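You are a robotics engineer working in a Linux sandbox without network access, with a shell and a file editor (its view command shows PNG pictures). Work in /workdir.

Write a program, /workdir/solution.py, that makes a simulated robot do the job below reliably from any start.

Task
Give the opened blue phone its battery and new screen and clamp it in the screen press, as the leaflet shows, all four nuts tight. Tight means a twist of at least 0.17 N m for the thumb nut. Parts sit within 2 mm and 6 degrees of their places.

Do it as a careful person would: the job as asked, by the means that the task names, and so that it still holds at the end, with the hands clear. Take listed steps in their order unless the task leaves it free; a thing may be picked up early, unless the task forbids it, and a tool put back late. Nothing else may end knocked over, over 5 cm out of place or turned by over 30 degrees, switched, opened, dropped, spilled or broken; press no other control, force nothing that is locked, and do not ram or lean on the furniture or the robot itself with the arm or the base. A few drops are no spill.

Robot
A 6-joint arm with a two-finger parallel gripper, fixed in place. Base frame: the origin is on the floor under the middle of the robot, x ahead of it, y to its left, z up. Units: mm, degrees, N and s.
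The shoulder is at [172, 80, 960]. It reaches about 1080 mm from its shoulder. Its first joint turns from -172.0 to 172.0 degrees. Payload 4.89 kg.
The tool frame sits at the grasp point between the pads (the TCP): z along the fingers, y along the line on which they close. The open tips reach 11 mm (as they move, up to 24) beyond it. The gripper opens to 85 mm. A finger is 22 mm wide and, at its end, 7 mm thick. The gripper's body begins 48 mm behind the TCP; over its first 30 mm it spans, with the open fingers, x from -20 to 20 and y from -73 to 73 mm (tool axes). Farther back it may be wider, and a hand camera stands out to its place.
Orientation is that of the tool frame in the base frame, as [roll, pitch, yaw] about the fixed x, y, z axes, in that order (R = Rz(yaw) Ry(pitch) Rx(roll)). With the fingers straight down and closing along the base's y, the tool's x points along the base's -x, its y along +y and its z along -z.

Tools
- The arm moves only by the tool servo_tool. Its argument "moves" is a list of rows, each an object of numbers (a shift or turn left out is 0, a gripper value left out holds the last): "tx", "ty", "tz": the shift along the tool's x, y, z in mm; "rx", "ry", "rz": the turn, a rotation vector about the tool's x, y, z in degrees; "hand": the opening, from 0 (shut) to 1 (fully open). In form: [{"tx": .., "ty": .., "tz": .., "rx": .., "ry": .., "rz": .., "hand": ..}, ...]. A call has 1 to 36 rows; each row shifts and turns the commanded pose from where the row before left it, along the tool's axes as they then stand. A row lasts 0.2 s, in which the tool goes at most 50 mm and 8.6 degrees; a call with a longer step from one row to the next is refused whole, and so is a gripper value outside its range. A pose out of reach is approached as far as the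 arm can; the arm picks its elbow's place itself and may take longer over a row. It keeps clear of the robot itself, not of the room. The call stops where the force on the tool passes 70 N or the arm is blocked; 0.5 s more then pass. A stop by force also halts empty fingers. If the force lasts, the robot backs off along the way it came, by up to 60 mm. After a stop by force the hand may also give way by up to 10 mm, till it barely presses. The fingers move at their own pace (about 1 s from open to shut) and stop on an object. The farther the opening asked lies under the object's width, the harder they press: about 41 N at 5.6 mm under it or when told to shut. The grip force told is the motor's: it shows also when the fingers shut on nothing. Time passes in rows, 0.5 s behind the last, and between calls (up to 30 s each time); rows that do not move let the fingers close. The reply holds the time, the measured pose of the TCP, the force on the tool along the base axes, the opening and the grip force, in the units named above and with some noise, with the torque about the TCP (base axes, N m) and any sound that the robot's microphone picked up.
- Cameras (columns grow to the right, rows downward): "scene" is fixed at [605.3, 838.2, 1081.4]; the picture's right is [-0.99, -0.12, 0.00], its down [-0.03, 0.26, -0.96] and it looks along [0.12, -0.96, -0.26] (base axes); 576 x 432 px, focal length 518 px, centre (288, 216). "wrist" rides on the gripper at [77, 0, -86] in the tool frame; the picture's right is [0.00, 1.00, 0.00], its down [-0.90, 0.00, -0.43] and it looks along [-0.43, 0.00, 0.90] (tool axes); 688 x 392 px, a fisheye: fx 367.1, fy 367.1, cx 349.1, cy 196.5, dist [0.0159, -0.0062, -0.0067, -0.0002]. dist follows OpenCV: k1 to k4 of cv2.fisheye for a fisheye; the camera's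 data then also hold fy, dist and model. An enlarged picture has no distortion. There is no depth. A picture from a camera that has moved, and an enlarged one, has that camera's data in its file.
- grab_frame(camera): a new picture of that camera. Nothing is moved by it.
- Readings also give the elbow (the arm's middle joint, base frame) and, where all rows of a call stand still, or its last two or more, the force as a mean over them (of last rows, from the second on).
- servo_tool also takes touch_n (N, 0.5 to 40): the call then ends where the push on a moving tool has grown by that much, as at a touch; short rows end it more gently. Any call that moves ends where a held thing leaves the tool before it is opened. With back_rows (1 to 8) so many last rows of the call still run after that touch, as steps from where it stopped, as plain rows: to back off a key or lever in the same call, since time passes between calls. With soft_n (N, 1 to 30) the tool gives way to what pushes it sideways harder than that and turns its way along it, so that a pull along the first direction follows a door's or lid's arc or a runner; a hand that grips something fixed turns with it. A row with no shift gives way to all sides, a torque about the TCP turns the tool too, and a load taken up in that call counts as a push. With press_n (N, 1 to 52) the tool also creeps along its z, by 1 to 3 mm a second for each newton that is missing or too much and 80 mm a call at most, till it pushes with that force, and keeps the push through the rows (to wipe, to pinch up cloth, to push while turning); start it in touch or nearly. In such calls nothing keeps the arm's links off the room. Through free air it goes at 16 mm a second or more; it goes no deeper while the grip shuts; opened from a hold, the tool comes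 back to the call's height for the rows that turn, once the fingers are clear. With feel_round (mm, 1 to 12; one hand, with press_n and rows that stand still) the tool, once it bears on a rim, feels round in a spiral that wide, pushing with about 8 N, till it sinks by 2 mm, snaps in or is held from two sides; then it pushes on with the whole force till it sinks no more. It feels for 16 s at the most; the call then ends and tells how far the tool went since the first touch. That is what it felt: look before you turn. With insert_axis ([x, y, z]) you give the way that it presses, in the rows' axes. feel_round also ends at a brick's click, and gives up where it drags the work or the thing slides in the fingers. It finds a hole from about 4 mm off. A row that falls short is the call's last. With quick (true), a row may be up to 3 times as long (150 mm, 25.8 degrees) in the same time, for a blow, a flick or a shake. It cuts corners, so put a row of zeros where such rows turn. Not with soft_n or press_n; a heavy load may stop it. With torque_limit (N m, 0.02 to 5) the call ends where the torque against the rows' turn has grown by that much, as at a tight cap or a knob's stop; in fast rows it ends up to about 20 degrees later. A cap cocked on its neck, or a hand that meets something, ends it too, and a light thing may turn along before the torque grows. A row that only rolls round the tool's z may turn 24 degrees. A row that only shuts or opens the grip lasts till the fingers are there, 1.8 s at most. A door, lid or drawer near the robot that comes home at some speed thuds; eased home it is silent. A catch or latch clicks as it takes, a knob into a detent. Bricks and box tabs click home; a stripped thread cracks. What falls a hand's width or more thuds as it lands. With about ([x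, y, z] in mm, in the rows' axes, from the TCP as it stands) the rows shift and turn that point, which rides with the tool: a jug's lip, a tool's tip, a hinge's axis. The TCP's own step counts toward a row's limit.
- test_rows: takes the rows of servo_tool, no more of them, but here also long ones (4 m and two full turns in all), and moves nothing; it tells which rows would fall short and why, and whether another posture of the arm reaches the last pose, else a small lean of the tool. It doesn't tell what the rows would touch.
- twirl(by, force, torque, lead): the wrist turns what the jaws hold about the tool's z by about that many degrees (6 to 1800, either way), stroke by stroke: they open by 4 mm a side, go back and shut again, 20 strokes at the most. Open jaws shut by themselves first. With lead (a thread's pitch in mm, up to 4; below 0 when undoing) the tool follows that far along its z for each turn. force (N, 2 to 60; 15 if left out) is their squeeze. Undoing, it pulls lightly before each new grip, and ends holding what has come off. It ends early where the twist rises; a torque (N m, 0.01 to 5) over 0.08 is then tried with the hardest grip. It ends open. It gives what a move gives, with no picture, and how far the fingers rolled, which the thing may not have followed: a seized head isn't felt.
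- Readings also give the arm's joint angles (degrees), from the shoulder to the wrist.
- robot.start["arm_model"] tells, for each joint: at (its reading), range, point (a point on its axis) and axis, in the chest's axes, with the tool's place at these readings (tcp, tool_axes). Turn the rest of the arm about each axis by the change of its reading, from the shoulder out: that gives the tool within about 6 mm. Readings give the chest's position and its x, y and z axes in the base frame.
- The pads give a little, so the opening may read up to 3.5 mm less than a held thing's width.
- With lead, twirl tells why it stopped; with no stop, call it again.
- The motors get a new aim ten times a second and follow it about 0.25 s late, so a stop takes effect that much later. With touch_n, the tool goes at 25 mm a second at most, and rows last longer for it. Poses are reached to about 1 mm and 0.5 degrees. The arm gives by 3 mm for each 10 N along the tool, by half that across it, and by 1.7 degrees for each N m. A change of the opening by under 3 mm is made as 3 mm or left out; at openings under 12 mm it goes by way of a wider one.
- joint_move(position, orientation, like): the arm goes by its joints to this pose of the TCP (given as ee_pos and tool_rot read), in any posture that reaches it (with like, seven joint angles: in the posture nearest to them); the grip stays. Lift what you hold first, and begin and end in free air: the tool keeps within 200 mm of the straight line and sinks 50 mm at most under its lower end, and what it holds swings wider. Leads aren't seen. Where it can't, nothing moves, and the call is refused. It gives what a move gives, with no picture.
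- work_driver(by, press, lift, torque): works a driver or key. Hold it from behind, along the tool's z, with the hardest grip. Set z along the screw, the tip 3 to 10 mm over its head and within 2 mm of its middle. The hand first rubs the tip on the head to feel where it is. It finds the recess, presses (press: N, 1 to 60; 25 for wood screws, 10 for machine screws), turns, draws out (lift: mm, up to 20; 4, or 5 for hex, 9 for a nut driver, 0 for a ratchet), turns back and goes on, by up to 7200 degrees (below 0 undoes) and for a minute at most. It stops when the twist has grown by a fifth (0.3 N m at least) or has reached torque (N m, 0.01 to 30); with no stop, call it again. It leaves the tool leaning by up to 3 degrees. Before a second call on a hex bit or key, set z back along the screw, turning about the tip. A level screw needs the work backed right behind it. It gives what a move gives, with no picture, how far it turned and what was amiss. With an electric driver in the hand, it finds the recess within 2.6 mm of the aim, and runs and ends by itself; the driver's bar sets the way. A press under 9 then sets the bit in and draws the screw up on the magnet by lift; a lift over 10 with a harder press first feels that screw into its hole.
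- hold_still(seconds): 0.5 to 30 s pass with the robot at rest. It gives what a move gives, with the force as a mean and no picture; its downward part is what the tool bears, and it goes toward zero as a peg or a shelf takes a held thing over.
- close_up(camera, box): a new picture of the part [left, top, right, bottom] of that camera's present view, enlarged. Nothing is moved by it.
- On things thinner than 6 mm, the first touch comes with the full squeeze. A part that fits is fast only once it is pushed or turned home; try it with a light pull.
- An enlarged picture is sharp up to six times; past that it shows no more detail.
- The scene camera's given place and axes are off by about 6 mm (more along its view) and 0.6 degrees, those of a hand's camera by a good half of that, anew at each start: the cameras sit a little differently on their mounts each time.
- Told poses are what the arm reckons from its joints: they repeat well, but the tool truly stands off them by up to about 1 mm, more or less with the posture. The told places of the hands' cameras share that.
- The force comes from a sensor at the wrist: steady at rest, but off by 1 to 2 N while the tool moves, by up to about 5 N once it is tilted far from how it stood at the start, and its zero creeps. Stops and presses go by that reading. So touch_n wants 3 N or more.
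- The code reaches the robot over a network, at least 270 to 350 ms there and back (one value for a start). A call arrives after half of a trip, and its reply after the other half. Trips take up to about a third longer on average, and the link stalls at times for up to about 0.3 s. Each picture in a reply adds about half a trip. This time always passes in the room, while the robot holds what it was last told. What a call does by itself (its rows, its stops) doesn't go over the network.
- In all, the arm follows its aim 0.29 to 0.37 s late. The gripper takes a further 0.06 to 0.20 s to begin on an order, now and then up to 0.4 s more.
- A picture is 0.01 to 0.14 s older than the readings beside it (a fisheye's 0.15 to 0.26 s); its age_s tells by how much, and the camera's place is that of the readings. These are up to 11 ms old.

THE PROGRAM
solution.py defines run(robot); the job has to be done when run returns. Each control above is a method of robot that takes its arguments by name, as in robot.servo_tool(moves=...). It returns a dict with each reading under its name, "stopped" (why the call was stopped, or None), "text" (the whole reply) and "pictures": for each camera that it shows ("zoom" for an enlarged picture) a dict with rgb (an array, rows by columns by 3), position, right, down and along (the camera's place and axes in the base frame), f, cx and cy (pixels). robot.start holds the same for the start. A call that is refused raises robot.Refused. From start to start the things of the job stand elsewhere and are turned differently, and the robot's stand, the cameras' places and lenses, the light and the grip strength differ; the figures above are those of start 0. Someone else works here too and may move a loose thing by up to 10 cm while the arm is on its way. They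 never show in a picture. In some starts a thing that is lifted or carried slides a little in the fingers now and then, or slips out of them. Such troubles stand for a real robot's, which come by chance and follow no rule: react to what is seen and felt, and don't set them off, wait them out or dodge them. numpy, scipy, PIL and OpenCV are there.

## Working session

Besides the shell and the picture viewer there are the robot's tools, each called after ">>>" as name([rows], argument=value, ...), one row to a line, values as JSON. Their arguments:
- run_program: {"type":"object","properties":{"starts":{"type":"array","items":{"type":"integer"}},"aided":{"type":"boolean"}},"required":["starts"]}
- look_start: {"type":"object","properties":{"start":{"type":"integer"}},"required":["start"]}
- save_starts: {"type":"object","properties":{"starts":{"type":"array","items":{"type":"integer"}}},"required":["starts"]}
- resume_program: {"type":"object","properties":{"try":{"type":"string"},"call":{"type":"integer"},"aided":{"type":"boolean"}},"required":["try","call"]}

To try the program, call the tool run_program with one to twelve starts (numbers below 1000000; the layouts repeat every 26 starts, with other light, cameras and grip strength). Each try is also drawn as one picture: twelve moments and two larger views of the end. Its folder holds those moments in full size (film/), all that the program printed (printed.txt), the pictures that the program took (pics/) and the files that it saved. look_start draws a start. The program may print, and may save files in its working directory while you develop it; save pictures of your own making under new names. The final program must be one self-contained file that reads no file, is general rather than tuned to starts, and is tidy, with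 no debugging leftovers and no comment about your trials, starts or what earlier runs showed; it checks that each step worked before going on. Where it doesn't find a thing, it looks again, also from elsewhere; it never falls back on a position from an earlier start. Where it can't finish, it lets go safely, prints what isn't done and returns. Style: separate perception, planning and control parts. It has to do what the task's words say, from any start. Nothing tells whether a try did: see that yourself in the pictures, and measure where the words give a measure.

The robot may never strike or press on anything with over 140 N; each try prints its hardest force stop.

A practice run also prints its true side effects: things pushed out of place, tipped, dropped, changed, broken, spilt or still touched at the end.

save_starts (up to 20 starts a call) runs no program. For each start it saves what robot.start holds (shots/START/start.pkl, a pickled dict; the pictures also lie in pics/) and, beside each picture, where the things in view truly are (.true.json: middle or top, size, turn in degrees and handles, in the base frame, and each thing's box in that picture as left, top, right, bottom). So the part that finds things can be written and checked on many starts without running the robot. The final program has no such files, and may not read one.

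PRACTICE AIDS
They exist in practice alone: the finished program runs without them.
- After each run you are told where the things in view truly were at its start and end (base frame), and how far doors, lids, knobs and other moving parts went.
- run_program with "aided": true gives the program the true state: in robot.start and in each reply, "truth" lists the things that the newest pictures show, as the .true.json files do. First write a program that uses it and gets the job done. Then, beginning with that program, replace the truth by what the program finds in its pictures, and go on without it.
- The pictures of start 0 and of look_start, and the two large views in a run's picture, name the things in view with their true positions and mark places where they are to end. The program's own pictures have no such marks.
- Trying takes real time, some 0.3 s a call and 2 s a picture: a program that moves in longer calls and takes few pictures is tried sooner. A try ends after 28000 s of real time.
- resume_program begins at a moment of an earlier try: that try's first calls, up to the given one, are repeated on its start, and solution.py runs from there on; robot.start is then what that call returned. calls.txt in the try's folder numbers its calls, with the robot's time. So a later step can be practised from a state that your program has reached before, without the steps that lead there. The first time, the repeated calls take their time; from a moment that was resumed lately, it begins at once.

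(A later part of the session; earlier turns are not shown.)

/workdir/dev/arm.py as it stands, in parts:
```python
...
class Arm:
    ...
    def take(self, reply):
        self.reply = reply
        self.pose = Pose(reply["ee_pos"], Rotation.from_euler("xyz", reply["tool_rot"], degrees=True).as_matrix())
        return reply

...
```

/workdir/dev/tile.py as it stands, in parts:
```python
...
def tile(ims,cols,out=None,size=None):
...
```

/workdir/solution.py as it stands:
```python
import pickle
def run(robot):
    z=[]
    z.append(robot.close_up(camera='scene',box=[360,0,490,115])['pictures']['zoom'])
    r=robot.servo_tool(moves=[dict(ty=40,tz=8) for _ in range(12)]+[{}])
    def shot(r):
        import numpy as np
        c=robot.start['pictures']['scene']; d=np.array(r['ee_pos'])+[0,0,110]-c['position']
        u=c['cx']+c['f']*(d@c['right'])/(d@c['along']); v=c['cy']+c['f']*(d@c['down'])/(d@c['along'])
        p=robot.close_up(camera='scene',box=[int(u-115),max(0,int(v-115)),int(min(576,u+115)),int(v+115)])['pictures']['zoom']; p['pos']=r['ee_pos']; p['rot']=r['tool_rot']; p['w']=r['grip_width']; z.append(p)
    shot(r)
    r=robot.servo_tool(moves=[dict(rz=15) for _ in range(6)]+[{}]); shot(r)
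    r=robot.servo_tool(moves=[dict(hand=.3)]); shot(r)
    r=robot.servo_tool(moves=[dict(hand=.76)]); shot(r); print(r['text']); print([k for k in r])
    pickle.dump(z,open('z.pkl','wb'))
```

View /tmp/a.png

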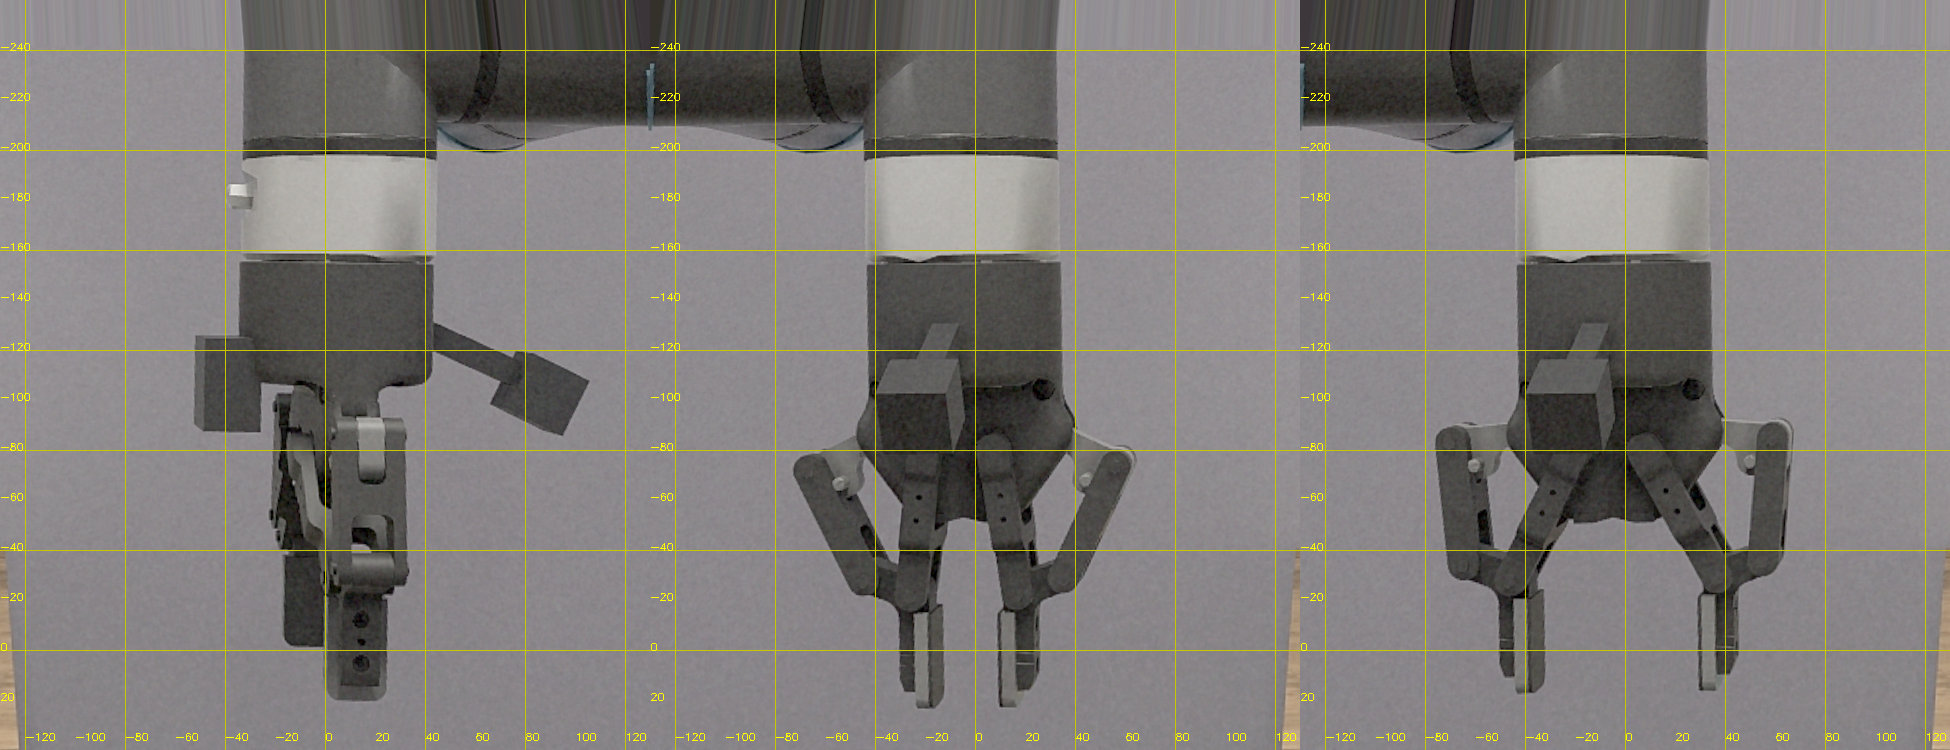

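```bash
mkdir -p /workdir/src; cd /workdir/src; cat > 1_geometry.py <<'E'
"""Give the opened phone its battery and screen and clamp it in the screen press.

Sections: geometry, catalogue (the shapes of the parts and of the hand), perception,
planning, control, and the job itself.  Units are mm, degrees and N.
"""
import itertools
import math
from dataclasses import dataclass, field

import cv2
import numpy as np
from scipy.ndimage import maximum_filter1d
from scipy.spatial.transform import Rotation

# ======================================================================================
# Geometry
# ======================================================================================

UP = np.array([0.0, 0.0, 1.0])
FINGERS_DOWN = np.diag([-1.0, 1.0, -1.0])


def turn(rotvec):
    return Rotation.from_rotvec(np.radians(rotvec)).as_matrix()


def turn_of(matrix):
    return np.degrees(Rotation.from_matrix(matrix).as_rotvec())


def wrap(angle, period=360.0):
    return (angle + period / 2) % period - period / 2


def heading(angle):
    return np.array([math.cos(math.radians(angle)), math.sin(math.radians(angle)), 0.0])


def length(vector):
    return float(np.linalg.norm(vector))


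class Pose:
    """A rigid motion: `a @ b` chains two, and calling one maps points."""

    def __init__(self, p=(0, 0, 0), R=None):
        self.p = np.array(p, float)
        self.R = np.eye(3) if R is None else np.array(R, float)

    @staticmethod
    def flat(x, y, z, yaw=0.0):
        return Pose((x, y, z), turn([0, 0, yaw]))

    def __matmul__(self, other):
        return Pose(self.p + self.R @ other.p, self.R @ other.R)

    def __call__(self, points):
        return np.asarray(points, float) @ self.R.T + self.p

    def inv(self):
        return Pose(-self.R.T @ self.p, self.R.T)

    def moved(self, shift):
        return Pose(self.p + shift, self.R)

    def raised(self, rise):
        return self.moved(UP * rise)

    def nudged(self, step):
        """The pose after a shift step[:3] and a turn step[3:] in its own axes."""
        return self @ Pose(step[:3], turn(step[3:6]))

    @property
    def yaw(self):
        return math.degrees(math.atan2(self.R[1, 0], self.R[0, 0]))

    @property
    def tilt(self):
        return math.degrees(math.acos(min(1.0, abs(self.R[2, 2]))))


def hand_pose(p, spin, lean=(0, 0, 0)):
    """Fingers down, spun about the vertical, then leaned about the tool's own axes."""
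    return Pose(p, turn([0, 0, spin]) @ FINGERS_DOWN @ turn(lean))


def spin_and_lean(pose):
    """The inverse of hand_pose."""
    down = pose.R.T @ -UP
    axis = np.cross(down, UP)
    lean = axis * math.degrees(math.atan2(length(axis), down[2])) / max(length(axis), 1e-12)
    return Pose(R=pose.R @ turn(-lean) @ FINGERS_DOWN).yaw, lean


class Boxes:
    """A set of oriented boxes that stands for solid things."""

    def __init__(self, centres, axes, halves):
        self.centres, self.axes, self.halves = centres, axes, halves

    @staticmethod
    def of(*spans):
        """Each span is (x from, x to, y from, y to, z from, z to)."""
        s = np.array(spans, float).reshape(-1, 3, 2)
        return Boxes(s.mean(2), np.tile(np.eye(3), (len(s), 1, 1)), np.ptp(s, axis=2) / 2)

    def __add__(self, other):
        return Boxes(np.r_[self.centres, other.centres], np.r_[self.axes, other.axes],
                     np.r_[self.halves, other.halves])

    def at(self, pose):
        return Boxes(pose(self.centres), pose.R @ self.axes, self.halves)

    def grown(self, margin):
        return Boxes(self.centres, self.axes, self.halves + margin)

    def corners(self):
        signs = np.array(list(itertools.product((-1, 1), repeat=3)))
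        offsets = np.einsum("nij,nkj->nki", self.axes, self.halves[:, None] * signs)
        return (self.centres[:, None] + offsets).reshape(-1, 3)

    def gap(self, other, enough=20.0):
        """The least clearance between the two sets (separating axes); negative if they overlap."""
        apart = other.centres[None] - self.centres[:, None]
        radii = [np.linalg.norm(boxes.halves, axis=1) for boxes in (self, other)]
        i, j = np.nonzero(np.linalg.norm(apart, axis=2) < radii[0][:, None] + radii[1] + enough)
        if not len(i):
            return enough
        a, b = self.axes[i].transpose(0, 2, 1), other.axes[j].transpose(0, 2, 1)
        axes = np.concatenate([a, b, np.cross(a[:, :, None], b[:, None]).reshape(-1, 9, 3)], 1)
        size = np.linalg.norm(axes, axis=2)
        gaps = (np.abs(axes @ apart[i, j][..., None]) - np.abs(axes @ self.axes[i]) @ self.halves[i][..., None]
                - np.abs(axes @ other.axes[j]) @ other.halves[j][..., None])[..., 0]
        return min(enough, float(np.where(size > 1e-3, gaps / (size + 1e-12), -np.inf).max(1).min()))

    def hide(self, points, eye):
        """Which of the points have a box between them and the eye."""
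        rays = eye - points
        start = np.einsum("pnj,nji->pni", points[:, None] - self.centres, self.axes)
        slope = np.einsum("pj,nji->pni", rays, self.axes) + 1e-12
        near, far = (-self.halves - start) / slope, (self.halves - start) / slope
        enter = np.maximum(np.minimum(near, far).max(2), 1.0 / np.linalg.norm(rays, axis=1)[:, None])
        return (enter < np.minimum(np.maximum(near, far).min(2), 1.0)).any(1)


NOTHING = Boxes.of()

E
cat > 2_catalogue.py <<'E'

# ======================================================================================
# Catalogue.  A part's frame lies in its top face; y runs along it, away from the port end.
# ======================================================================================

# An edge is a row of samples: x, y, z, direction (3), half length, role.
CREST, MARK = 0, 1


def line(a, b, z, role=MARK):
    a, b = np.array([*a, z], float), np.array([*b, z], float)
    return segment(a, b, role)


def segment(a, b, role=MARK):
    a, b = np.array(a, float), np.array(b, float)
    n = max(2, int(length(b - a) / 2))
    points = a + (b - a) * (np.arange(n)[:, None] + 0.5) / n
    return np.c_[points, np.tile([*(b - a) / length(b - a), length(b - a) / n / 2, role], (n, 1))]


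def rect(x0, x1, y0, y1, z, corner=1.0):
    """The four sides, anticlockwise, without their rounded corners."""
    k = corner
    return np.vstack([line((x0 + k, y0), (x1 - k, y0), z), line((x1, y0 + k), (x1, y1 - k), z),
                      line((x1 - k, y1), (x0 + k, y1), z), line((x0, y1 - k), (x0, y0 + k), z)])


def ring(radius, z, centre=(0, 0), n=16):
    t = np.arange(n) * 2 * np.pi / n
    return np.c_[centre[0] + radius * np.cos(t), centre[1] + radius * np.sin(t), np.full(n, z),
                 -np.sin(t), np.cos(t), np.tile([0, radius / 12, MARK], (n, 1))]


def walled(outline, depth):
    """The crest and the foot of the wall under an anticlockwise outline."""
    crest, foot = outline.copy(), outline.copy()
    crest[:, 7] = CREST
    foot[:, 2] = -depth
    return np.vstack([crest, foot])


def area(x0, x1, y0, y1, z=0.0, nx=3, ny=3):
    return np.array([(x, y, z) for x in np.linspace(x0, x1, nx) for y in np.linspace(y0, y1, ny)])


@dataclass(eq=False)
class Kind:
    name: str
    solid: Boxes
    edges: np.ndarray
    height: float
    width: float = 0.0       # between the fingers
    bite: float = 0.0        # how far the fingertips go below the top face
    period: float = 360.0    # it looks the same after this turn; 0 for a round thing
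    perch: float = 0.0       # how high above the mat it is laid out


def slab(name, half_x, half_y, height, bevel, corner, marks=(), **rest):
    outline = walled(rect(-half_x, half_x, -half_y, half_y, -bevel, corner), height - bevel)
    return Kind(name, Boxes.of((-half_x, half_x, -half_y, half_y, -height, 0)),
                np.vstack([outline, *marks]), height, 2 * half_x, **rest)


STUDS = [(45, 32), (-45, -32), (-45, 32), (45, -32)]
PINS = [(x, y) for x in (-18, 18) for y in (-69.6, 69.6)]
STUD_TOP, PIN_TOP = 53.0, 12.0

BASE = slab("press base", 62, 92, 14, 0.5, 8,
            [rect(-35.1, 35.1, -90, -80, 0), *(ring(2.1, STUD_TOP, c) for c in STUDS),
             *(ring(2.0, PIN_TOP, c) for c in PINS)])
BASE.solid += Boxes.of(*((x - 2.6, x + 2.6, y - 2.6, y + 2.6, 0, top - 0.5)
                         for posts, top in ((STUDS, STUD_TOP), (PINS, PIN_TOP)) for x, y in posts))

STOP = Kind("end stop",
            Boxes.of((-8, 5.5, -35, 35, -30, 0), (-8, 8, -35, 35, -30, -2.6),
                     (8, 17.1, -35, -30, -30, 0), (8, 17.1, 30, 35, -30, 0)),
            np.vstack([walled(np.vstack([line((-8, 34), (-8, -34), 0), line((-7, -35), (16, -35), 0),
                                         line((16, 35), (-7, 35), 0), line((8, -28), (8, 28), -2.6),
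                                         line((17.1, -34.5), (17.1, -31.5), 0),
                                         line((17.1, 31.5), (17.1, 34.5), 0)]), 30),
                       ring(3.6, 0, (0, 18)), ring(3.6, 0, (0, -18))]),
            height=30, width=16, bite=16)
THICK_PAD = slab("thick pad", 29, 61, 8, 0.5, 6, bite=6, period=180)
TOP_PAD = slab("top pad", 29, 61, 8, 0.5, 6, bite=6, period=180)
PLATE = slab("press plate", 29, 61, 8, 0.7, 6, bite=6, period=180)
PHONE = slab("opened phone", 29, 61, 8, 0.3, 7,
             [rect(-24, 24, 27, 55, -1.45), rect(-20.3, 0, 29.7, 45.3, -1.45),
              rect(-22, 22, -56.7, -47.6, -1.45), ring(4.3, -1.45, (15, 48))], bite=6)
PHONE.solid = Boxes.of((-29, 29, -61, 61, -8, -1.5))
BATTERY = slab("flat battery", 18, 33, 4, 0.2, 3, [rect(-17, 17, 23, 32, 0)], bite=2.8, perch=12)
SCREEN = slab("new screen", 27, 59, 2.5, 0.2, 6,
              [rect(-23.6, 23.6, -42.8, 45, 0), rect(-6.1, 6.1, 50.6, 52.4, 0, 0.5)[[0, 1, 2, 3, 4]]],
              bite=2.0, perch=12)
BAR = slab("clamp bar", 8, 56, 10, 0.5, 2, [ring(3.8, 0, (0, 45)), ring(3.8, 0, (0, -45))], bite=8, period=180)
NUT = Kind("thumb nut",
           sum((Boxes.of((-11.1, 11.1, -4.6, 4.6, -14, 0)).at(Pose.flat(0, 0, 0, a)) for a in (0, 45, 90, 135)), NOTHING),
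           np.vstack([walled(ring(12, -0.3, n=36), 14), ring(4, 0)]), height=14, width=24, bite=10, period=0)


@dataclass
class Step:
    """One entry of the leaflet: a part and its seat in the frame of the base, or of the phone."""
    kind: Kind
    seat: Pose
    lead_in: float          # how far above the seat it first meets what guides it
    in_phone: bool = False


LEAFLET = [
    Step(STOP, Pose.flat(0, -69.6, 30, 90), PIN_TOP),
    Step(STOP, Pose.flat(0, 69.6, 30, -90), PIN_TOP),
    Step(THICK_PAD, Pose.flat(0, 0, 8), 30),
    Step(PHONE, Pose.flat(0, 0, 16), 22),
    Step(BATTERY, Pose.flat(0, -10, -2), 4.5, in_phone=True),
    Step(SCREEN, Pose.flat(0, 0, 1), 15.5, in_phone=True),
    Step(TOP_PAD, Pose.flat(0, 0, 25), 13),
    Step(PLATE, Pose.flat(0, 0, 33), 5),
    Step(BAR, Pose.flat(0, 32, 43, 90), 20),
    Step(BAR, Pose.flat(0, -32, 43, 90), 20),
    *(Step(NUT, Pose.flat(x, y, 57), 10) for x, y in STUDS),
]

FULL_OPENING = 85.0
CAMERA_BODY = Boxes.of((60, 101, -15, 15, -122, -84))


def tip_reach(opening):
    """How far the fingertips stand beyond the TCP."""
    return float(np.interp(opening, (0, 16.3, 24.3, 36.5, 46.4, 58.5, 70.3, 85),
                           (23.7, 24.2, 23.7, 23.0, 21.4, 19.1, 16.2, 11.0)))


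def hand_solid(opening):
    """The gripper without its camera, in the tool frame."""
    tip, y = tip_reach(opening), opening / 2
    finger = [(-11, 11, y, y + 7.5, tip - 38, tip), (-8, 8, y + 7.5, y + 14, tip - 38, tip - 6),
              (-19, 19, y - 1, y + 34, tip - 55, tip - 37), (-19, 19, y / 2, 73, -92, tip - 55)]
    mirrored = [(x0, x1, -y1, -y0, z0, z1) for x0, x1, y0, y1, z0, z1 in finger]
    return Boxes.of(*finger, *mirrored, (-16, 16, -22, 22, -106, -50), (-56, 40, -42, 42, -200, -88))


def finger_edges(opening):
    """The edges of the pads' inner faces, in the tool frame."""
    tip = tip_reach(opening)
    return np.vstack([segment((x0, y, tip - z0), (x1, y, tip - z1))
                      for y in (-opening / 2, opening / 2)
                      for x0, z0, x1, z1 in ((-7, 0, 7, 0), (11, 5, 11, 24), (-11, 5, -11, 24))])

E
```

```text
(no output)
```

```bash
cd /workdir/src; cat > 3_perception.py <<'E'

# ======================================================================================
# Perception
# ======================================================================================

DIRECTIONS = 12
LYING = np.array([3, 3, 1.5, 0, 0, 3.0])   # how free a part is that lies flat: shifts, then turns


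class View:
    """A picture of the wrist camera, with the hand's pose and opening when it was taken."""

    def __init__(self, picture, tool, opening, mount):
        self.rgb = np.ascontiguousarray(picture["rgb"])
        self.log = cv2.GaussianBlur(np.log(self.rgb.astype(np.float32) + 20), (0, 0), 0.8)
        self.f, self.dist = picture["f"], picture.get("dist")
        self.centre = np.array([picture["cx"], picture["cy"]])
        self.tool, self.opening, self.mount = tool, opening, mount

    @property
    def camera(self):
        return self.tool @ self.mount

    def pixels(self, points):
        """Where points in the camera's own frame appear."""
        radius = np.hypot(points[..., 0], points[..., 1]) + 1e-9
        if self.dist is None:
            scale = 1 / np.maximum(points[..., 2], 1e-3)
        else:
            angle = np.arctan2(radius, points[..., 2])
            scale = angle * np.polyval([*self.dist[::-1], 1], angle * angle) / radius
        return self.centre + self.f * points[..., :2] * scale[..., None] - 0.5

    def project(self, points):
        return self.pixels(self.camera.inv()(points))

    def contains(self, uv):
        return ((uv > 2) & (uv < np.array(self.rgb.shape[1::-1]) - 3)).all(-1)

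    def sample(self, uv):
        uv = uv.astype(np.float32)
        return cv2.remap(self.log, uv[..., 0], uv[..., 1], cv2.INTER_LINEAR, borderMode=cv2.BORDER_REPLICATE)

    def shows(self, points, others):
        """Which points are in the picture and hidden neither by the hand nor by the others."""
        screens = (hand_solid(self.opening).at(self.tool) + others).grown([0.7, 0.7, 0])
        return self.contains(self.project(points)) & ~screens.hide(points, self.camera.p)


def visible_edges(view, kind, pose, others):
    edges = kind.edges
    eye = pose.inv()(view.camera.p)
    rays = eye - edges[:, :3]
    wall_shown = (np.cross(edges[:, 3:6], UP) * rays).sum(1) / rays[:, 2]
    sliver = (edges[:, 7] == CREST) & (wall_shown > 0) & (wall_shown < 0.12)
    behind = kind.solid.grown([-0.15, -0.15, -0.8]).hide(edges[:, :3], eye)
    return edges[~sliver & ~behind & view.shows(pose(edges[:, :3]), others)]


def in_picture(view, edges, pose):
    """The pixels, half-length vectors and normals of edges whose frame has this pose in the camera's."""
    uv = view.pixels(pose(edges[:, :3]))
    along = view.pixels(pose(edges[:, :3] + edges[:, 3:6] * edges[:, 6:7])) - uv
    return uv, along, along[:, ::-1] * [-1, 1] / np.linalg.norm(along, axis=1)[:, None]


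def edge_maps(log):
    """For each direction of the normal, how clearly an edge runs through each pixel (0 to 1)."""
    gx, gy = (cv2.Sobel(log, cv2.CV_32F, *order, scale=0.25) for order in ((1, 0), (0, 1)))
    xx, xy, yy = (gx * gx).sum(2), (gx * gy).sum(2), (gy * gy).sum(2)
    angles = np.arange(DIRECTIONS) * np.pi / DIRECTIONS
    across = np.sqrt(np.abs([math.cos(a) ** 2 * xx + math.sin(2 * a) * xy + math.sin(a) ** 2 * yy for a in angles]))
    strength = np.maximum(across - 1.2 * np.roll(across, DIRECTIONS // 2, 0), 0)
    return strength / (strength + 0.1)


def direction_of(normals):
    return np.rint(np.arctan2(normals[..., 1], normals[..., 0]) * DIRECTIONS / np.pi).astype(int) % DIRECTIONS


def sweep(view, edges, pose, spans, steps=8):
    """The pose on a grid within the spans (shifts, then turns) whose edges suit the picture best."""
    local = view.camera.inv() @ pose
    uv, _, normals = in_picture(view, edges, local)
    free = np.nonzero(spans)[0]
    flow = np.array([(view.pixels(local.nudged(np.eye(6)[k] * 0.1)(edges[:, :3])) - uv) * 10 for k in free])
    grid = np.array(list(itertools.product(np.linspace(-1, 1, 2 * steps + 1), repeat=len(free))))
    stride = max(np.linalg.norm(f, axis=1).mean() * spans[k] for f, k in zip(flow, free)) / steps
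    scale = min(1.0, 1.2 / stride)
    maps = edge_maps(cv2.resize(view.log, None, fx=scale, fy=scale, interpolation=cv2.INTER_AREA))
    moved = uv + np.tensordot(grid * spans[free], flow, 1)
    at = np.clip(((moved + 0.5) * scale).astype(int), 0, np.array(maps.shape[:0:-1]) - 1)
    scores = maps[direction_of(normals), at[..., 1], at[..., 0]].mean(1) - 0.01 * (grid ** 2).sum(1)
    step = np.zeros(6)
    step[free] = grid[scores.argmax()] * spans[free]
    return pose.nudged(step)


def match_edges(view, edges, pose, reach_mm):
    """For each sample the best picture edge within reach: its pixel, normal, clearness and px per mm."""
    uv, along, normals = in_picture(view, edges, pose)
    per_mm = view.f / np.linalg.norm(pose(edges[:, :3]), axis=1)
    reach = np.maximum(reach_mm * per_mm, 2.0)
    offsets = np.arange(-int(reach.max()) - 3, int(reach.max()) + 4)
    across = uv[:, None] + offsets[:, None] * normals[:, None]
    profile = np.mean([view.sample(across + k * along[:, None]) for k in (-1, -0.5, 0, 0.5, 1)], 0)
    slope = np.linalg.norm(profile[:, 2:] - profile[:, :-2], axis=2)
    before, here, after, offsets = slope[:, :-2], slope[:, 1:-1], slope[:, 2:], offsets[2:-2]
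    merit = (here >= before) * (here > after) * here / (here + 0.15) * np.exp(-1.4 * (offsets / reach[:, None]) ** 2)
    best = np.arange(len(uv)), merit.argmax(1)
    bend = np.minimum((before - 2 * here + after)[best], -1e-6)
    offset = offsets[best[1]] + np.clip(0.5 * (before - after)[best] / bend, -0.5, 0.5)
    clearness = (merit[best] > 0) * here[best] ** 2 / (here[best] ** 2 + 0.06 ** 2)
    return uv + offset[:, None] * normals, normals, clearness, per_mm


def register(sightings, place, sigma, reaches):
    """Fit numbers x, with prior spread sigma, so that the model edges fall on the pictures' edges.

    A sighting is a view with edges; place(x) gives each one's pose in its camera's frame.
    Returns x and the share of the edges that were found in place.
    """
    free, x = np.nonzero(sigma)[0], np.zeros(len(sigma))
    for reach in reaches:
        matches = [match_edges(view, edges, pose, reach) for (view, edges), pose in zip(sightings, place(x))]
        clearness, per_mm = (np.concatenate([m[k] for m in matches]) for k in (2, 3))

        def misses(values):
            return np.concatenate([((view.pixels(pose(edges[:, :3])) - m[0]) * m[1]).sum(1)
                                   for (view, edges), pose, m in zip(sightings, place(values), matches)])

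        first = miss = misses(x)
        jacobian = np.stack([(misses(x + np.eye(len(x))[k] * 0.01) - first) * 100 for k in free], 1)
        for _ in range(8):
            outlying = (miss / np.maximum(0.5 * reach * per_mm, 1.0)) ** 2
            weight = clearness / (1 + outlying) ** 2 / (1 + (0.6 * per_mm) ** 2)
            step = -np.linalg.solve(jacobian.T @ (jacobian * weight[:, None]) + np.diag(sigma[free] ** -2.0),
                                    jacobian.T @ (weight * first) + x[free] / sigma[free] ** 2)
            miss = first + jacobian @ step
        x[free] += step
    return x, float((clearness * np.exp(-0.5 * (miss / np.maximum(0.35 * per_mm, 0.8)) ** 2)).mean())


def fit(view, kind, pose, others, sigma=LYING, spans=None):
    """The pose near the given one at which a part suits the picture, and how well it does (0 to 1)."""
    sigma = np.array(sigma, float) * [1, 1, 1, 1, 1, kind.period > 0]
    edges = visible_edges(view, kind, pose, others)
    if spans is not None and len(edges) >= 12:
        pose = sweep(view, edges, pose, np.array(spans, float) * (sigma > 0))
        edges = visible_edges(view, kind, pose, others)
    if len(edges) < 12:
        return pose, 0.0
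    local = view.camera.inv() @ pose
    x, quality = register([(view, edges)], lambda x: [local.nudged(x)], sigma, (1.5, 1.0, 0.6, 0.6))
    return pose.nudged(x), quality


def calibrate(base_views, finger_views, base, mount, others):
    """Fit the camera's mount and the pose of the base together, from several sides of the base."""
    for reaches in ((8, 6, 4, 3, 2), (2, 1.5, 1, 0.6, 0.6)):
        for view in base_views + finger_views:
            view.mount = mount
        seen = [(view, visible_edges(view, BASE, base, others)) for view in base_views]
        seen = [(view, edges) for view, edges in seen if len(edges)]
        fingers = [(view, finger_edges(view.opening)) for view in finger_views if reaches[0] < 3]

        def place(x):
            to_camera = mount.nudged(x[6:]).inv()
            return [to_camera @ view.tool.inv() @ base.nudged(x) for view, _ in seen] + [to_camera] * len(fingers)

        x, quality = register(seen + fingers, place, np.array([5, 5, 5, 0, 0, 3, 4, 4, 6, 0.5, 0.5, 0.5]), reaches)
        base, mount = base.nudged(x), mount.nudged(x[6:])
    return base, mount, quality

E
cat > 5_planning.py <<'E'

# ======================================================================================
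# Planning
# ======================================================================================


@dataclass(eq=False)
class Thing:
    kind: Kind
    pose: Pose
    fitted: bool = False    # it has been put into the press

    @property
    def solid(self):
        return self.kind.solid.at(self.pose)


class Scene:
    """What is known of the bench."""

    def __init__(self, base):
        self.base = Thing(BASE, base, True)
        self.mat = base.p[2] - BASE.height
        self.things = [self.base]

    def solids(self, *but):
        return sum((thing.solid for thing in self.things if thing not in but), NOTHING)

    def loose(self, kind):
        return [thing for thing in self.things if thing.kind is kind and not thing.fitted]

    def move_base(self, pose):
        """The base has been seen anew; what sits on it goes along."""
        shift = pose @ self.base.pose.inv()
        for thing in self.things:
            if thing.fitted:
                thing.pose = shift @ thing.pose

    @property
    def ceiling(self):
        """The height above which nothing of the job stands in the way."""
        return max(self.solids().corners()[:, 2].max(), self.base.pose.p[2] + STUD_TOP) + 9


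class Reach:
    """The arm's kinematics in closed form: which poses it can take."""

    ROLL_LIMIT = 172.0

    def __init__(self, start):
        model = start["arm_model"]
        points, axes = np.array(model["point"]) + start["chest position"], np.array(model["axis"])
        tcp = np.array(model["tcp"]) + start["chest position"]
        self.origin = points[0]
        self.span = sum(length(np.cross(points[b] - points[a], axes[1])) for a, b in ((1, 3), (3, 4)))
        self.hand = float((tcp - points[5]) @ axes[6])
        centre = tcp - self.hand * axes[6]
        self.side = float((centre - self.origin) @ axes[1])
        self.wrist = float((points[5] - centre) @ axes[5])

    def solve(self, pose):
        """The first joint's angle, the arm's length to spare, and the last joint's angle."""
        z = pose.R[:, 2]
        centre = pose.p - self.hand * z - self.origin
        swing = math.degrees(math.atan2(centre[1], centre[0]) - math.asin(min(1, self.side / length(centre[:2]))))
        lift_axis = heading(swing + 90)
        wrist_axis = np.cross(lift_axis, z) / length(np.cross(lift_axis, z))
        spare = self.span - length(np.cross(centre + self.wrist * wrist_axis, lift_axis))
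        roll = math.degrees(math.atan2(np.cross(wrist_axis, pose.R[:, 0]) @ z, wrist_axis @ pose.R[:, 0]))
        return swing, spare, roll

    def allows(self, pose, spare=4.0):
        _, left, roll = self.solve(pose)
        return left >= spare and abs(roll) <= self.ROLL_LIMIT

    def polar(self, point):
        x, y = point[:2] - self.origin[:2]
        return math.hypot(x, y), math.degrees(math.atan2(y, x))

    def point(self, radius, azimuth, z):
        return self.origin * [1, 1, 0] + radius * heading(azimuth) + z * UP

    def within(self, pose, spare=3.0):
        """The pose, drawn towards the robot as far as it has to be."""
        inward = -heading(self.polar(pose.p)[1])
        for _ in range(5):
            pose = pose.moved(inward * max(0.0, spare - self.solve(pose)[1]))
        return pose

    def unwound(self, pose):
        """Spin and lean, the spin counted so that the last joint does not pass its stop."""
        swing, _, roll = self.solve(pose)
        spin, lean = spin_and_lean(pose)
        return swing - roll + wrap(spin - swing + roll), lean

    def path(self, start, goal, stride, swing=8.0):
        """Evenly spaced poses after start, up to goal."""
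        (spin0, lean0), (spin1, lean1) = self.unwound(start), self.unwound(goal)
        turning = abs(spin1 - spin0) + length(lean1 - lean0)
        n = max(1, math.ceil(max(length(goal.p - start.p) / stride, turning / swing)))
        return [self.within(hand_pose(start.p + (goal.p - start.p) * t, spin0 + (spin1 - spin0) * t,
                                      lean0 + (lean1 - lean0) * t), 1.0) for t in np.arange(1, n + 1) / n]


@dataclass
class Grasp:
    tool: Pose       # in the part's frame
    width: float
    cost: float
    slack: float = 8.0      # how much wider than the part the fingers come down
    aside: float = 0.0      # how far off centre they come down, along the closing line


def grasps(kind, leans, offsets=(0.0,)):
    """The ways to take a part: across it from either end, leaning about the closing line."""
    ways = [(spin, kind.width, 0.0) for spin in ((90, -90) if kind.period else range(0, 360, 15))]
    if kind is STOP:
        ways += [(0, 70.0, 8.0), (180, 70.0, 8.0)]
    for (spin, width, cost), lean, offset in itertools.product(ways, leans, offsets):
        tool = hand_pose(offset * heading(spin), spin, (0, lean, 0))
        corner = 8.0 * abs(tool.R[2, 0])
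        tips = tool.p - UP * (kind.bite - corner + (1.0 if lean else 0.0))
        yield Grasp(Pose(tips - tool.R[:, 2] * tip_reach(width), tool.R), width, cost + abs(lean) + abs(offset) / 3)


def hand_clearance(tool, opening, obstacles):
    """How near the hand comes to the obstacles on its way down to this pose."""
    hand = hand_solid(opening).at(tool) + CAMERA_BODY.grown(5).at(tool)
    return min(hand.at(Pose(UP * rise)).gap(obstacles, 6.0) for rise in (0, 15))


def roomiest(grasp, pose, obstacles):
    """The grasp with the opening and the side step that suit the neighbours, and its clearance."""
    options = []
    for slack, aside in ((8, 0), (6, 0), (6, 1.5), (6, -1.5), (4, 0), (4, 0.8), (4, -0.8)):
        room = hand_clearance(pose @ grasp.tool @ Pose((0, aside, 0)), grasp.width + slack, obstacles)
        options.append((min(room, slack / 2 - abs(aside)), slack, aside))
        if room >= 4:
            break
    room, slack, aside = max(options)
    return Grasp(grasp.tool, grasp.width, grasp.cost, slack, aside), room


def alike(kind, pose):
    """The poses that cannot be told from this one."""
    return [pose @ Pose.flat(0, 0, 0, yaw) for yaw in np.arange(0, 360, kind.period or 30)]


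def plan_transfer(scene, reach, thing, goals, choices):
    """The best grasp among the choices, and the goal, for taking a thing to one of the goals; or None."""
    obstacles = scene.solids(thing)
    floor = Boxes.of((-3000, 3000, -3000, 3000, scene.mat - 200, scene.mat - 4))
    options = []
    for grasp in choices:
        start = thing.pose @ grasp.tool
        if reach.allows(start, 6.0) and reach.allows(start.raised(25)):
            for goal, goal_cost in goals:
                end = goal @ grasp.tool
                if reach.allows(end) and reach.allows(end.raised(25), 2.0):
                    rolls = abs(reach.solve(start)[2]) + abs(reach.solve(end)[2])
                    options.append((grasp.cost + goal_cost + rolls / 60, grasp, goal))
    best, picks = (math.inf, None), {}
    for cost, grasp, goal in sorted(options, key=lambda option: option[0]):
        if cost >= best[0]:
            break
        if id(grasp) not in picks:
            picks[id(grasp)] = roomiest(grasp, thing.pose, obstacles + floor)
        fitted, room = picks[id(grasp)]
        if room > -1 and hand_clearance(goal @ grasp.tool, grasp.width + 6, obstacles + floor) > 1:
            best = min(best, (cost + 12 * max(0.0, 2.5 - room) ** 2, (fitted, goal)), key=lambda b: b[0])
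    return best[1]


def parking_places(scene, reach, thing):
    """Free poses on the mat within easy reach, among the other things, each with a cost."""
    kind = thing.kind
    obstacles = scene.solids(thing)
    hull = cv2.convexHull(scene.solids().corners()[:, :2].astype(np.float32))
    room = kind.solid.grown([24, 24 if kind.period == 0 else 12, 0])
    _, azimuth = reach.polar(thing.pose.p)
    places = []
    for radius, swing in itertools.product(range(600, 890, 20), np.arange(-50, 50, 1.5)):
        p = reach.point(radius, azimuth + swing, scene.mat + kind.height)
        if cv2.pointPolygonTest(hull, (p[0], p[1]), True) > 25:
            places += [(length(p - thing.pose.p) / 15 + abs(twist) / 8, Pose.flat(*p, thing.pose.yaw + swing + twist))
                       for twist in ((0, -35, 35, -70, 70) if kind.period else (0,))]
    free = ((pose, cost) for cost, pose in sorted(places, key=lambda place: place[0])
            if room.at(pose).gap(obstacles, 1.0) > 0)
    return list(itertools.islice(free, 25))

E
cat > 6_control.py <<'E'

# ======================================================================================
# Control
# ======================================================================================


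class Trouble(Exception):
    """A step did not go as planned."""


class Arm:
    """Moves the hand to poses in the base frame, by rows relative to its commanded pose."""

    def __init__(self, robot):
        self.robot = robot
        self.reach = Reach(robot.start)
        self.note(robot.start)
        self.aim = self.pose
        self.holding = False

    def note(self, reply):
        self.pose = Pose(reply["ee_pos"], Rotation.from_euler("xyz", reply["tool_rot"], degrees=True).as_matrix())
        self.opening, self.squeeze = reply["grip_width"], reply["gripper_force"]
        self.force = np.array(reply["contact_force"])
        self.reply = reply
        return reply

    def follow(self, poses, rest=1, opening=None, **options):
        """Run through the poses; returns why the arm stopped short, or None."""
        poses = poses + poses[-1:] * rest
        for first in range(0, len(poses), 36):
            rows = []
            for pose in poses[first:first + 36]:
                step, self.aim = self.aim.inv() @ pose, pose
                rows.append(dict(zip(("tx", "ty", "tz", "rx", "ry", "rz"), map(float, [*step.p, *turn_of(step.R)]))))
            if opening is not None:
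                rows[0]["hand"] = min(1.0, opening / FULL_OPENING)
            reply = self.note(self.robot.servo_tool(moves=rows, **options))
            stopped = reply["stopped"] or ("out of reach" if "out of reach" in reply["text"] else None)
            if stopped:
                self.aim = self.pose
                return stopped
        if length(self.force) < 4:
            off = self.aim.inv() @ self.pose
            self.aim = self.aim.nudged(0.3 * np.r_[off.p, turn_of(off.R)])
        return None

    def move(self, *goals, opening=None):
        """Go through free air by way of the goals."""
        stops = [self.aim, *goals]
        stride = 30.0 if self.holding else 45.0
        stopped = self.follow([pose for a, b in zip(stops, stops[1:]) for pose in self.reach.path(a, b, stride)],
                              opening=opening)
        if stopped:
            raise Trouble(f"the arm stopped on its way ({stopped})")

    def travel(self, goal, height, opening=None):
        """Rise to the height, cross over, and come down to the goal."""
        goal = self.reach.within(goal)
        ends = [self.reach.within(pose.raised(max(0.0, height - pose.p[2]))) for pose in (self.aim, goal)]
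        (spin0, lean0), (spin1, lean1) = (self.reach.unwound(pose) for pose in ends)
        if length(lean1 - lean0) > 8 and not self.holding:
            ends[1:1] = [self.reach.within(hand_pose(pose.p, spin)) for pose, spin in zip(ends, (spin0, spin1))]
        self.move(*ends, goal, opening=opening)

    def settle(self, goal, shift, twist):
        """Come to the goal within these errors; as small steps are ignored, each try begins by backing off."""
        for _ in range(14):
            off = goal.inv() @ self.pose
            if (np.abs(off.p) <= shift).all() and abs(turn_of(off.R)[2]) <= twist:
                return
            self.move(goal.raised(2.5), goal.raised(2.5), goal)

    def feel_down(self, goal, force):
        """Go gently to the goal; returns whether something was met on the way."""
        return self.follow(self.reach.path(self.aim, goal, 2.5), rest=0, touch_n=force) is not None

    def jaws(self, opening):
        self.note(self.robot.servo_tool(moves=[{"hand": float(np.clip(opening / FULL_OPENING, 0, 1))}]))

    def grip(self, width):
        """Shut on a thing of this width; returns whether it is between the fingers."""
        self.jaws(width - 5)
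        self.holding = self.has(width)
        return self.holding

    def has(self, width):
        return self.squeeze > 8 and width - 4 < self.opening < width + 1.5

    def release(self, opening):
        self.jaws(opening)
        self.holding = False

    def twirl(self, **options):
        reply = self.note(self.robot.twirl(**options))
        self.aim, self.holding = self.pose, False
        return reply


class Eye:
    """The wrist camera."""

    def __init__(self, arm):
        self.arm = arm
        self.lens = arm.robot.start["pictures"]["wrist"]
        told = arm.pose.inv() @ Pose(self.lens["position"], self.axes(self.lens))
        self.told_turn, self.mount = told.R, told

    @staticmethod
    def axes(picture):
        return Rotation.from_matrix(np.column_stack([picture[k] for k in ("right", "down", "along")])).as_matrix()

    def view(self, picture):
        tool = Pose(self.arm.pose.p, self.axes(picture) @ self.told_turn.T)
        return View(picture, tool, self.arm.opening, self.mount)

    def look(self, points=None, margin=8):
        """A whole picture, or an enlarged one of the part of it that holds the points."""
        if points is None:
            return self.view(self.arm.robot.grab_frame(camera="wrist")["pictures"]["wrist"])
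        size = np.array(self.lens["rgb"].shape[1::-1])
        uv = np.clip(View(self.lens, self.arm.pose, 0, self.mount).project(points), 0, size)
        half = np.maximum(np.ptp(uv, axis=0) / 2 + margin, 58)
        middle = (uv.min(0) + uv.max(0)) / 2
        box = np.clip([middle - half, middle + half], 0, size).astype(int)
        return self.view(self.arm.robot.close_up(camera="wrist", box=box.ravel().tolist())["pictures"]["zoom"])

E
cat > 7_job.py <<'E'

# ======================================================================================
# The job
# ======================================================================================


class Job:
    def __init__(self, robot):
        self.arm = Arm(robot)
        self.reach = self.arm.reach
        self.eye = Eye(self.arm)
        self.scene = None

    # ---- looking -------------------------------------------------------------------

    def calibrate(self, base):
        """Look at the base from several sides to learn where the camera sits on the hand."""
        _, azimuth = self.reach.polar(base.p)
        corners = BASE.solid.grown(8).at(base).corners()
        views = []
        for spin, lean, back in ((0, 0, 0), (0, -20, 70), (-110, 0, 20), (110, 0, 20)):
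            spot = base.p + UP * 150 - heading(azimuth) * back
            self.arm.travel(hand_pose(spot, azimuth + spin, (0, lean, 0)), base.p[2] + 150, FULL_OPENING)
            views.append(self.eye.look(corners))
        self.arm.jaws(45)
        fingers = [self.eye.look(self.arm.pose(finger_edges(self.arm.opening)[:, :3]), 25)]
        base, self.eye.mount, quality = calibrate(views, fingers, base, self.eye.mount, NOTHING)
        log("calibrated", base, quality, self.eye.mount.p)
        return base

    def see(self, thing, view, sigma=LYING, spans=None):
        pose, quality = fit(view, thing.kind, thing.pose, self.scene.solids(thing), sigma, spans)
        log("see", thing.kind.name, pose, quality, (thing.pose.inv() @ pose))
        return pose, quality

    def see_base(self, view):
        pose, quality = self.see(self.scene.base, view, (2, 2, 0.4, 0, 0, 1), (4, 4, 0, 0, 0, 2))
        if quality < 0.3:
            raise Trouble("the base is not where it was")
        self.scene.move_base(pose)

    def see_held(self, thing, grasp, view):
        """Measure how the part sits in the fingers now."""
        thing.pose = view.tool @ grasp.tool.inv()
        closing = np.abs(grasp.tool.R[:, 1]) > 0.7
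        sigma = np.r_[np.where(closing, 0.3, [2, 2, 0.4]), np.where(closing, 1.0, 0.3)]
        thing.pose, quality = self.see(thing, view, sigma)
        grasp.tool = thing.pose.inv() @ view.tool

    # ---- handling ------------------------------------------------------------------

    def clear_height(self, thing=None):
        """The height of the TCP at which the hand, and what it holds, pass over everything."""
        hanging = self.arm.pose.p[2] - thing.solid.corners()[:, 2].min() if thing else 0.0
        others = self.scene.solids(thing).corners()[:, 2].max()
        return others + 9 + max(hanging, 25.0)

    def approach(self, thing, grasp):
        """Look at a part from above the place where it is to be taken."""
        above = (thing.pose @ grasp.tool).raised(75)
        self.arm.travel(above.raised(max(0, self.clear_height() - above.p[2])), self.clear_height(), FULL_OPENING)
        view = self.eye.look(thing.solid.grown(10).corners())
        thing.pose, quality = self.see(thing, view, spans=(6, 6, 0, 0, 0, 4))

    def pick(self, thing, grasp):
        kind = thing.kind

        def at_part():
            return thing.pose @ grasp.tool @ Pose((0, grasp.aside, 0))

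        self.arm.move(self.reach.within(at_part().raised(kind.bite + 10)), opening=grasp.width + grasp.slack)
        thing.pose, quality = self.see(thing, self.eye.look(thing.solid.grown(4).corners()), (2, 2, 0.5, 0, 0, 1.5))
        self.arm.move(at_part().raised(kind.bite + 2.5))
        if self.arm.feel_down(at_part(), 6):
            raise Trouble(f"the fingers met something on the way down to the {kind.name}")
        self.arm.settle(at_part(), (1, 1, 0.25 if kind.bite < 4 else 0.6), 1)
        if not self.arm.grip(grasp.width):
            raise Trouble(f"the {kind.name} is not between the fingers")
        log("gripped", self.arm.opening, self.arm.squeeze, self.arm.force)
        off = (thing.pose @ grasp.tool).inv() @ self.arm.pose
        grasp.tool = grasp.tool @ Pose(off.p * [1, 0, 1], turn(turn_of(off.R) * [0, 1, 0]))
        thing.pose = self.arm.pose @ grasp.tool.inv()

    def park(self, thing, grasp, goal):
        self.arm.travel((goal @ grasp.tool).raised(8), self.clear_height(thing))
        self.arm.feel_down((goal @ grasp.tool).raised(-3), 4)
        thing.pose = Pose.flat(*goal.p[:2], goal.p[2], goal.yaw)
        self.arm.release(grasp.width + 8)

    def seat_of(self, step):
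        host = next(t for t in self.scene.things if t.kind is (PHONE if step.in_phone else BASE))
        return host.pose @ step.seat

    def place(self, thing, grasp, step, goal):
        kind = thing.kind
        turned = self.seat_of(step).inv() @ goal

        def target():
            return self.seat_of(step) @ turned @ grasp.tool

        height = self.clear_height(thing)
        self.arm.travel(target().raised(height - target().p[2]), height)
        for rise in (step.lead_in + 4, step.lead_in + 2):
            view = self.eye.look(np.vstack([self.scene.base.solid.corners(), self.arm.pose([[40, 0, 20]])]))
            self.see_held(thing, grasp, view)
            self.see_base(view)
            self.arm.move(self.reach.within(target().raised(rise)))
        if step.in_phone:
            drop = kind.bite + 0.4 - (1.0 if kind is SCREEN else 0.5 - 0.0) * 1 + (0 if kind is SCREEN else 1.0)
            self.arm.move(target().raised(drop + 3))
            self.arm.settle(target().raised(drop), (0.25, 0.25, 0.3), 0.2)
            log("drop", drop, self.arm.force, target().inv() @ self.arm.pose)
        else:
            self.arm.settle(target().raised(step.lead_in + 2), (0.4, 0.4, 1), 0.3)
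            depth = step.lead_in - 2 if kind is NUT else -2
            met = self.arm.feel_down(target().raised(depth), 8)
            log("down", met, target().inv() @ self.arm.pose, self.arm.force, self.arm.reply["text"][:200] if kind is NUT else "")
        if kind is NUT:
            for i in range(3):
                r = self.arm.twirl(by=1800, force=15, torque=0.25, lead=1.0)
                log(r["stopped"], r["text"], target().inv() @ self.arm.pose)
                if r["stopped"]:
                    break
        else:
            self.arm.release(grasp.width + 5)
        thing.pose, thing.fitted = self.seat_of(step) @ turned, True
        self.arm.travel(self.arm.aim.raised(max(45, self.clear_height() - self.arm.aim.p[2])), 0)
        self.arm.jaws(FULL_OPENING)
        view = self.eye.look(self.scene.base.solid.corners())
        self.see_base(view)
        thing.pose, quality = self.see(thing, view, (1, 1, 1, 0, 0, 1))
        log("placed", kind.name, (self.seat_of(step) @ turned).inv() @ thing.pose, quality)

    def plan(self, thing, step):
        """A way straight into the press if there is one, else to a nearer place on the mat."""
        kind = thing.kind
        seats = [(pose, 0.0) for pose in alike(kind, self.seat_of(step))]
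        offsets = (0, -12, 12) if kind.width > 50 and not step.in_phone else (0,)
        way = plan_transfer(self.scene, self.reach, thing, seats, grasps(kind, (0,), offsets))
        if way:
            return *way, True
        offsets = (0, -20, 20) if kind.period and kind is not STOP else (0,)
        way = plan_transfer(self.scene, self.reach, thing, parking_places(self.scene, self.reach, thing),
                            grasps(kind, range(-40, 41, 4), offsets))
        if way:
            return *way, False
        raise Trouble(f"there is no way to take the {kind.name}")

    def fit_part(self, step):
        thing = min(self.scene.loose(step.kind), key=lambda t: self.reach.polar(t.pose.p)[0])
        while True:
            self.approach(thing, self.plan(thing, step)[0])
            grasp, goal, direct = self.plan(thing, step)
            log("plan", step.kind.name, direct, spin_and_lean(grasp.tool), grasp.slack, grasp.aside, goal)
            self.pick(thing, grasp)
            if direct:
                return self.place(thing, grasp, step, goal)
            self.park(thing, grasp, goal)

    def run(self):
        self.survey()
        for step in LEAFLET:
            self.fit_part(step)
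        self.arm.move(self.reach.within(self.arm.aim.raised(100)))


def run(robot):
    Job(robot).run()
E
cat > ../dev/aided.py <<'E'

KINDS = {k.name: k for k in (BASE, STOP, THICK_PAD, TOP_PAD, PLATE, PHONE, BATTERY, SCREEN, BAR, NUT)}
def true_pose(t):
    k = KINDS[t['name']]
    z = {BASE: t['foot_top_z'][0] + 14, SCREEN: t['centre'][2] + 1.5}.get(k, t['foot_top_z'][1])
    return Pose.flat(*t['centre'][:2], z, t['yaw'] + (90 if k in (STOP, BAR) else 0))
def aided_survey(self):
    T = self.arm.robot.start['truth']
    base = self.calibrate(true_pose([t for t in T if t['name'] == 'press base'][0]))
    self.scene = Scene(base)
    for t in T:
        if t['name'] in KINDS and t['name'] != 'press base':
            P = true_pose(t)
            if t['name'] == 'end stop': P = P @ Pose((-4.5, 0, 0))
            self.scene.things.append(Thing(KINDS[t['name']], P))
Job.survey = aided_survey
E
cat > ../dev/debug.py <<'E'

import pickle, time
np.set_printoptions(suppress=True, precision=2, linewidth=200)
Pose.__repr__ = lambda s: f"<{s.p[0]:.2f} {s.p[1]:.2f} {s.p[2]:.2f} r {turn_of(s.R)[0]:.1f} {turn_of(s.R)[1]:.1f} yaw {s.yaw:.2f}>"
DBG = dict(n=0, arm=None, fits=[])
def log(*a):
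    print(f"[{DBG['arm'].reply.get('clock', 0):.0f}s]" if DBG['arm'] else '', *[round(float(x), 2) if isinstance(x, (float, np.floating)) else x for x in a], flush=True)
_init = Arm.__init__
def _arm_init(self, robot): _init(self, robot); DBG['arm'] = self
Arm.__init__ = _arm_init
_look = Eye.look
def _eye_look(self, *a, **k):
    v = _look(self, *a, **k); DBG['n'] += 1; v.n = DBG['n']; v.canvas = v.rgb[:, :, ::-1].copy()
    pickle.dump(dict(jpg=cv2.imencode('.jpg', v.canvas, [1, 97])[1], f=v.f, cx=v.centre[0], cy=v.centre[1], dist=v.dist, tool=(v.tool.p, v.tool.R), mount=(v.mount.p, v.mount.R), opening=v.opening), open(f'v{v.n:03d}.pkl', 'wb'))
    return v
Eye.look = _eye_look
_fit = fit
def fit(view, kind, pose, others, *a, **k):
    p, q = _fit(view, kind, pose, others, *a, **k)
    if hasattr(view, 'n'):
        col = (255, 0, 255) if kind is BASE else (0, 255, 0) if q > .4 else (0, 0, 255)
        for u in view.project(p(visible_edges(view, kind, p, others)[:, :3])): cv2.circle(view.canvas, tuple(np.rint(u * 16).astype(int)), 14, col, -1, cv2.LINE_AA, 4)
        cv2.putText(view.canvas, str(view.n), (5, 22), 0, .7, (0, 255, 255), 2)
        cv2.imwrite(f'v{view.n:03d}.jpg', view.canvas)
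        pickle.dump((view.n, kind.name, (pose.p, pose.R), (others.centres, others.axes, others.halves), a, k, (p.p, p.R), q), open('fits.pkl', 'ab'))
        DBG['last'] = view.n
    return p, q
_log = log
def log(*a): _log(*(((f"v{DBG.get('last')}",) if a[0] == 'see' else ()) + a))
E
cat > ../build.sh <<'E'
#!/bin/bash
# usage: build.sh [extra dev files...]
cd /workdir; cat src/[0-9]*.py > solution.py
for f in "$@"; do cat dev/$f.py >> solution.py; done
python -c "import solution" && wc -l solution.py
E
chmod +x ../build.sh; ../build.sh debug aided
```

```text
1000 solution.py
```

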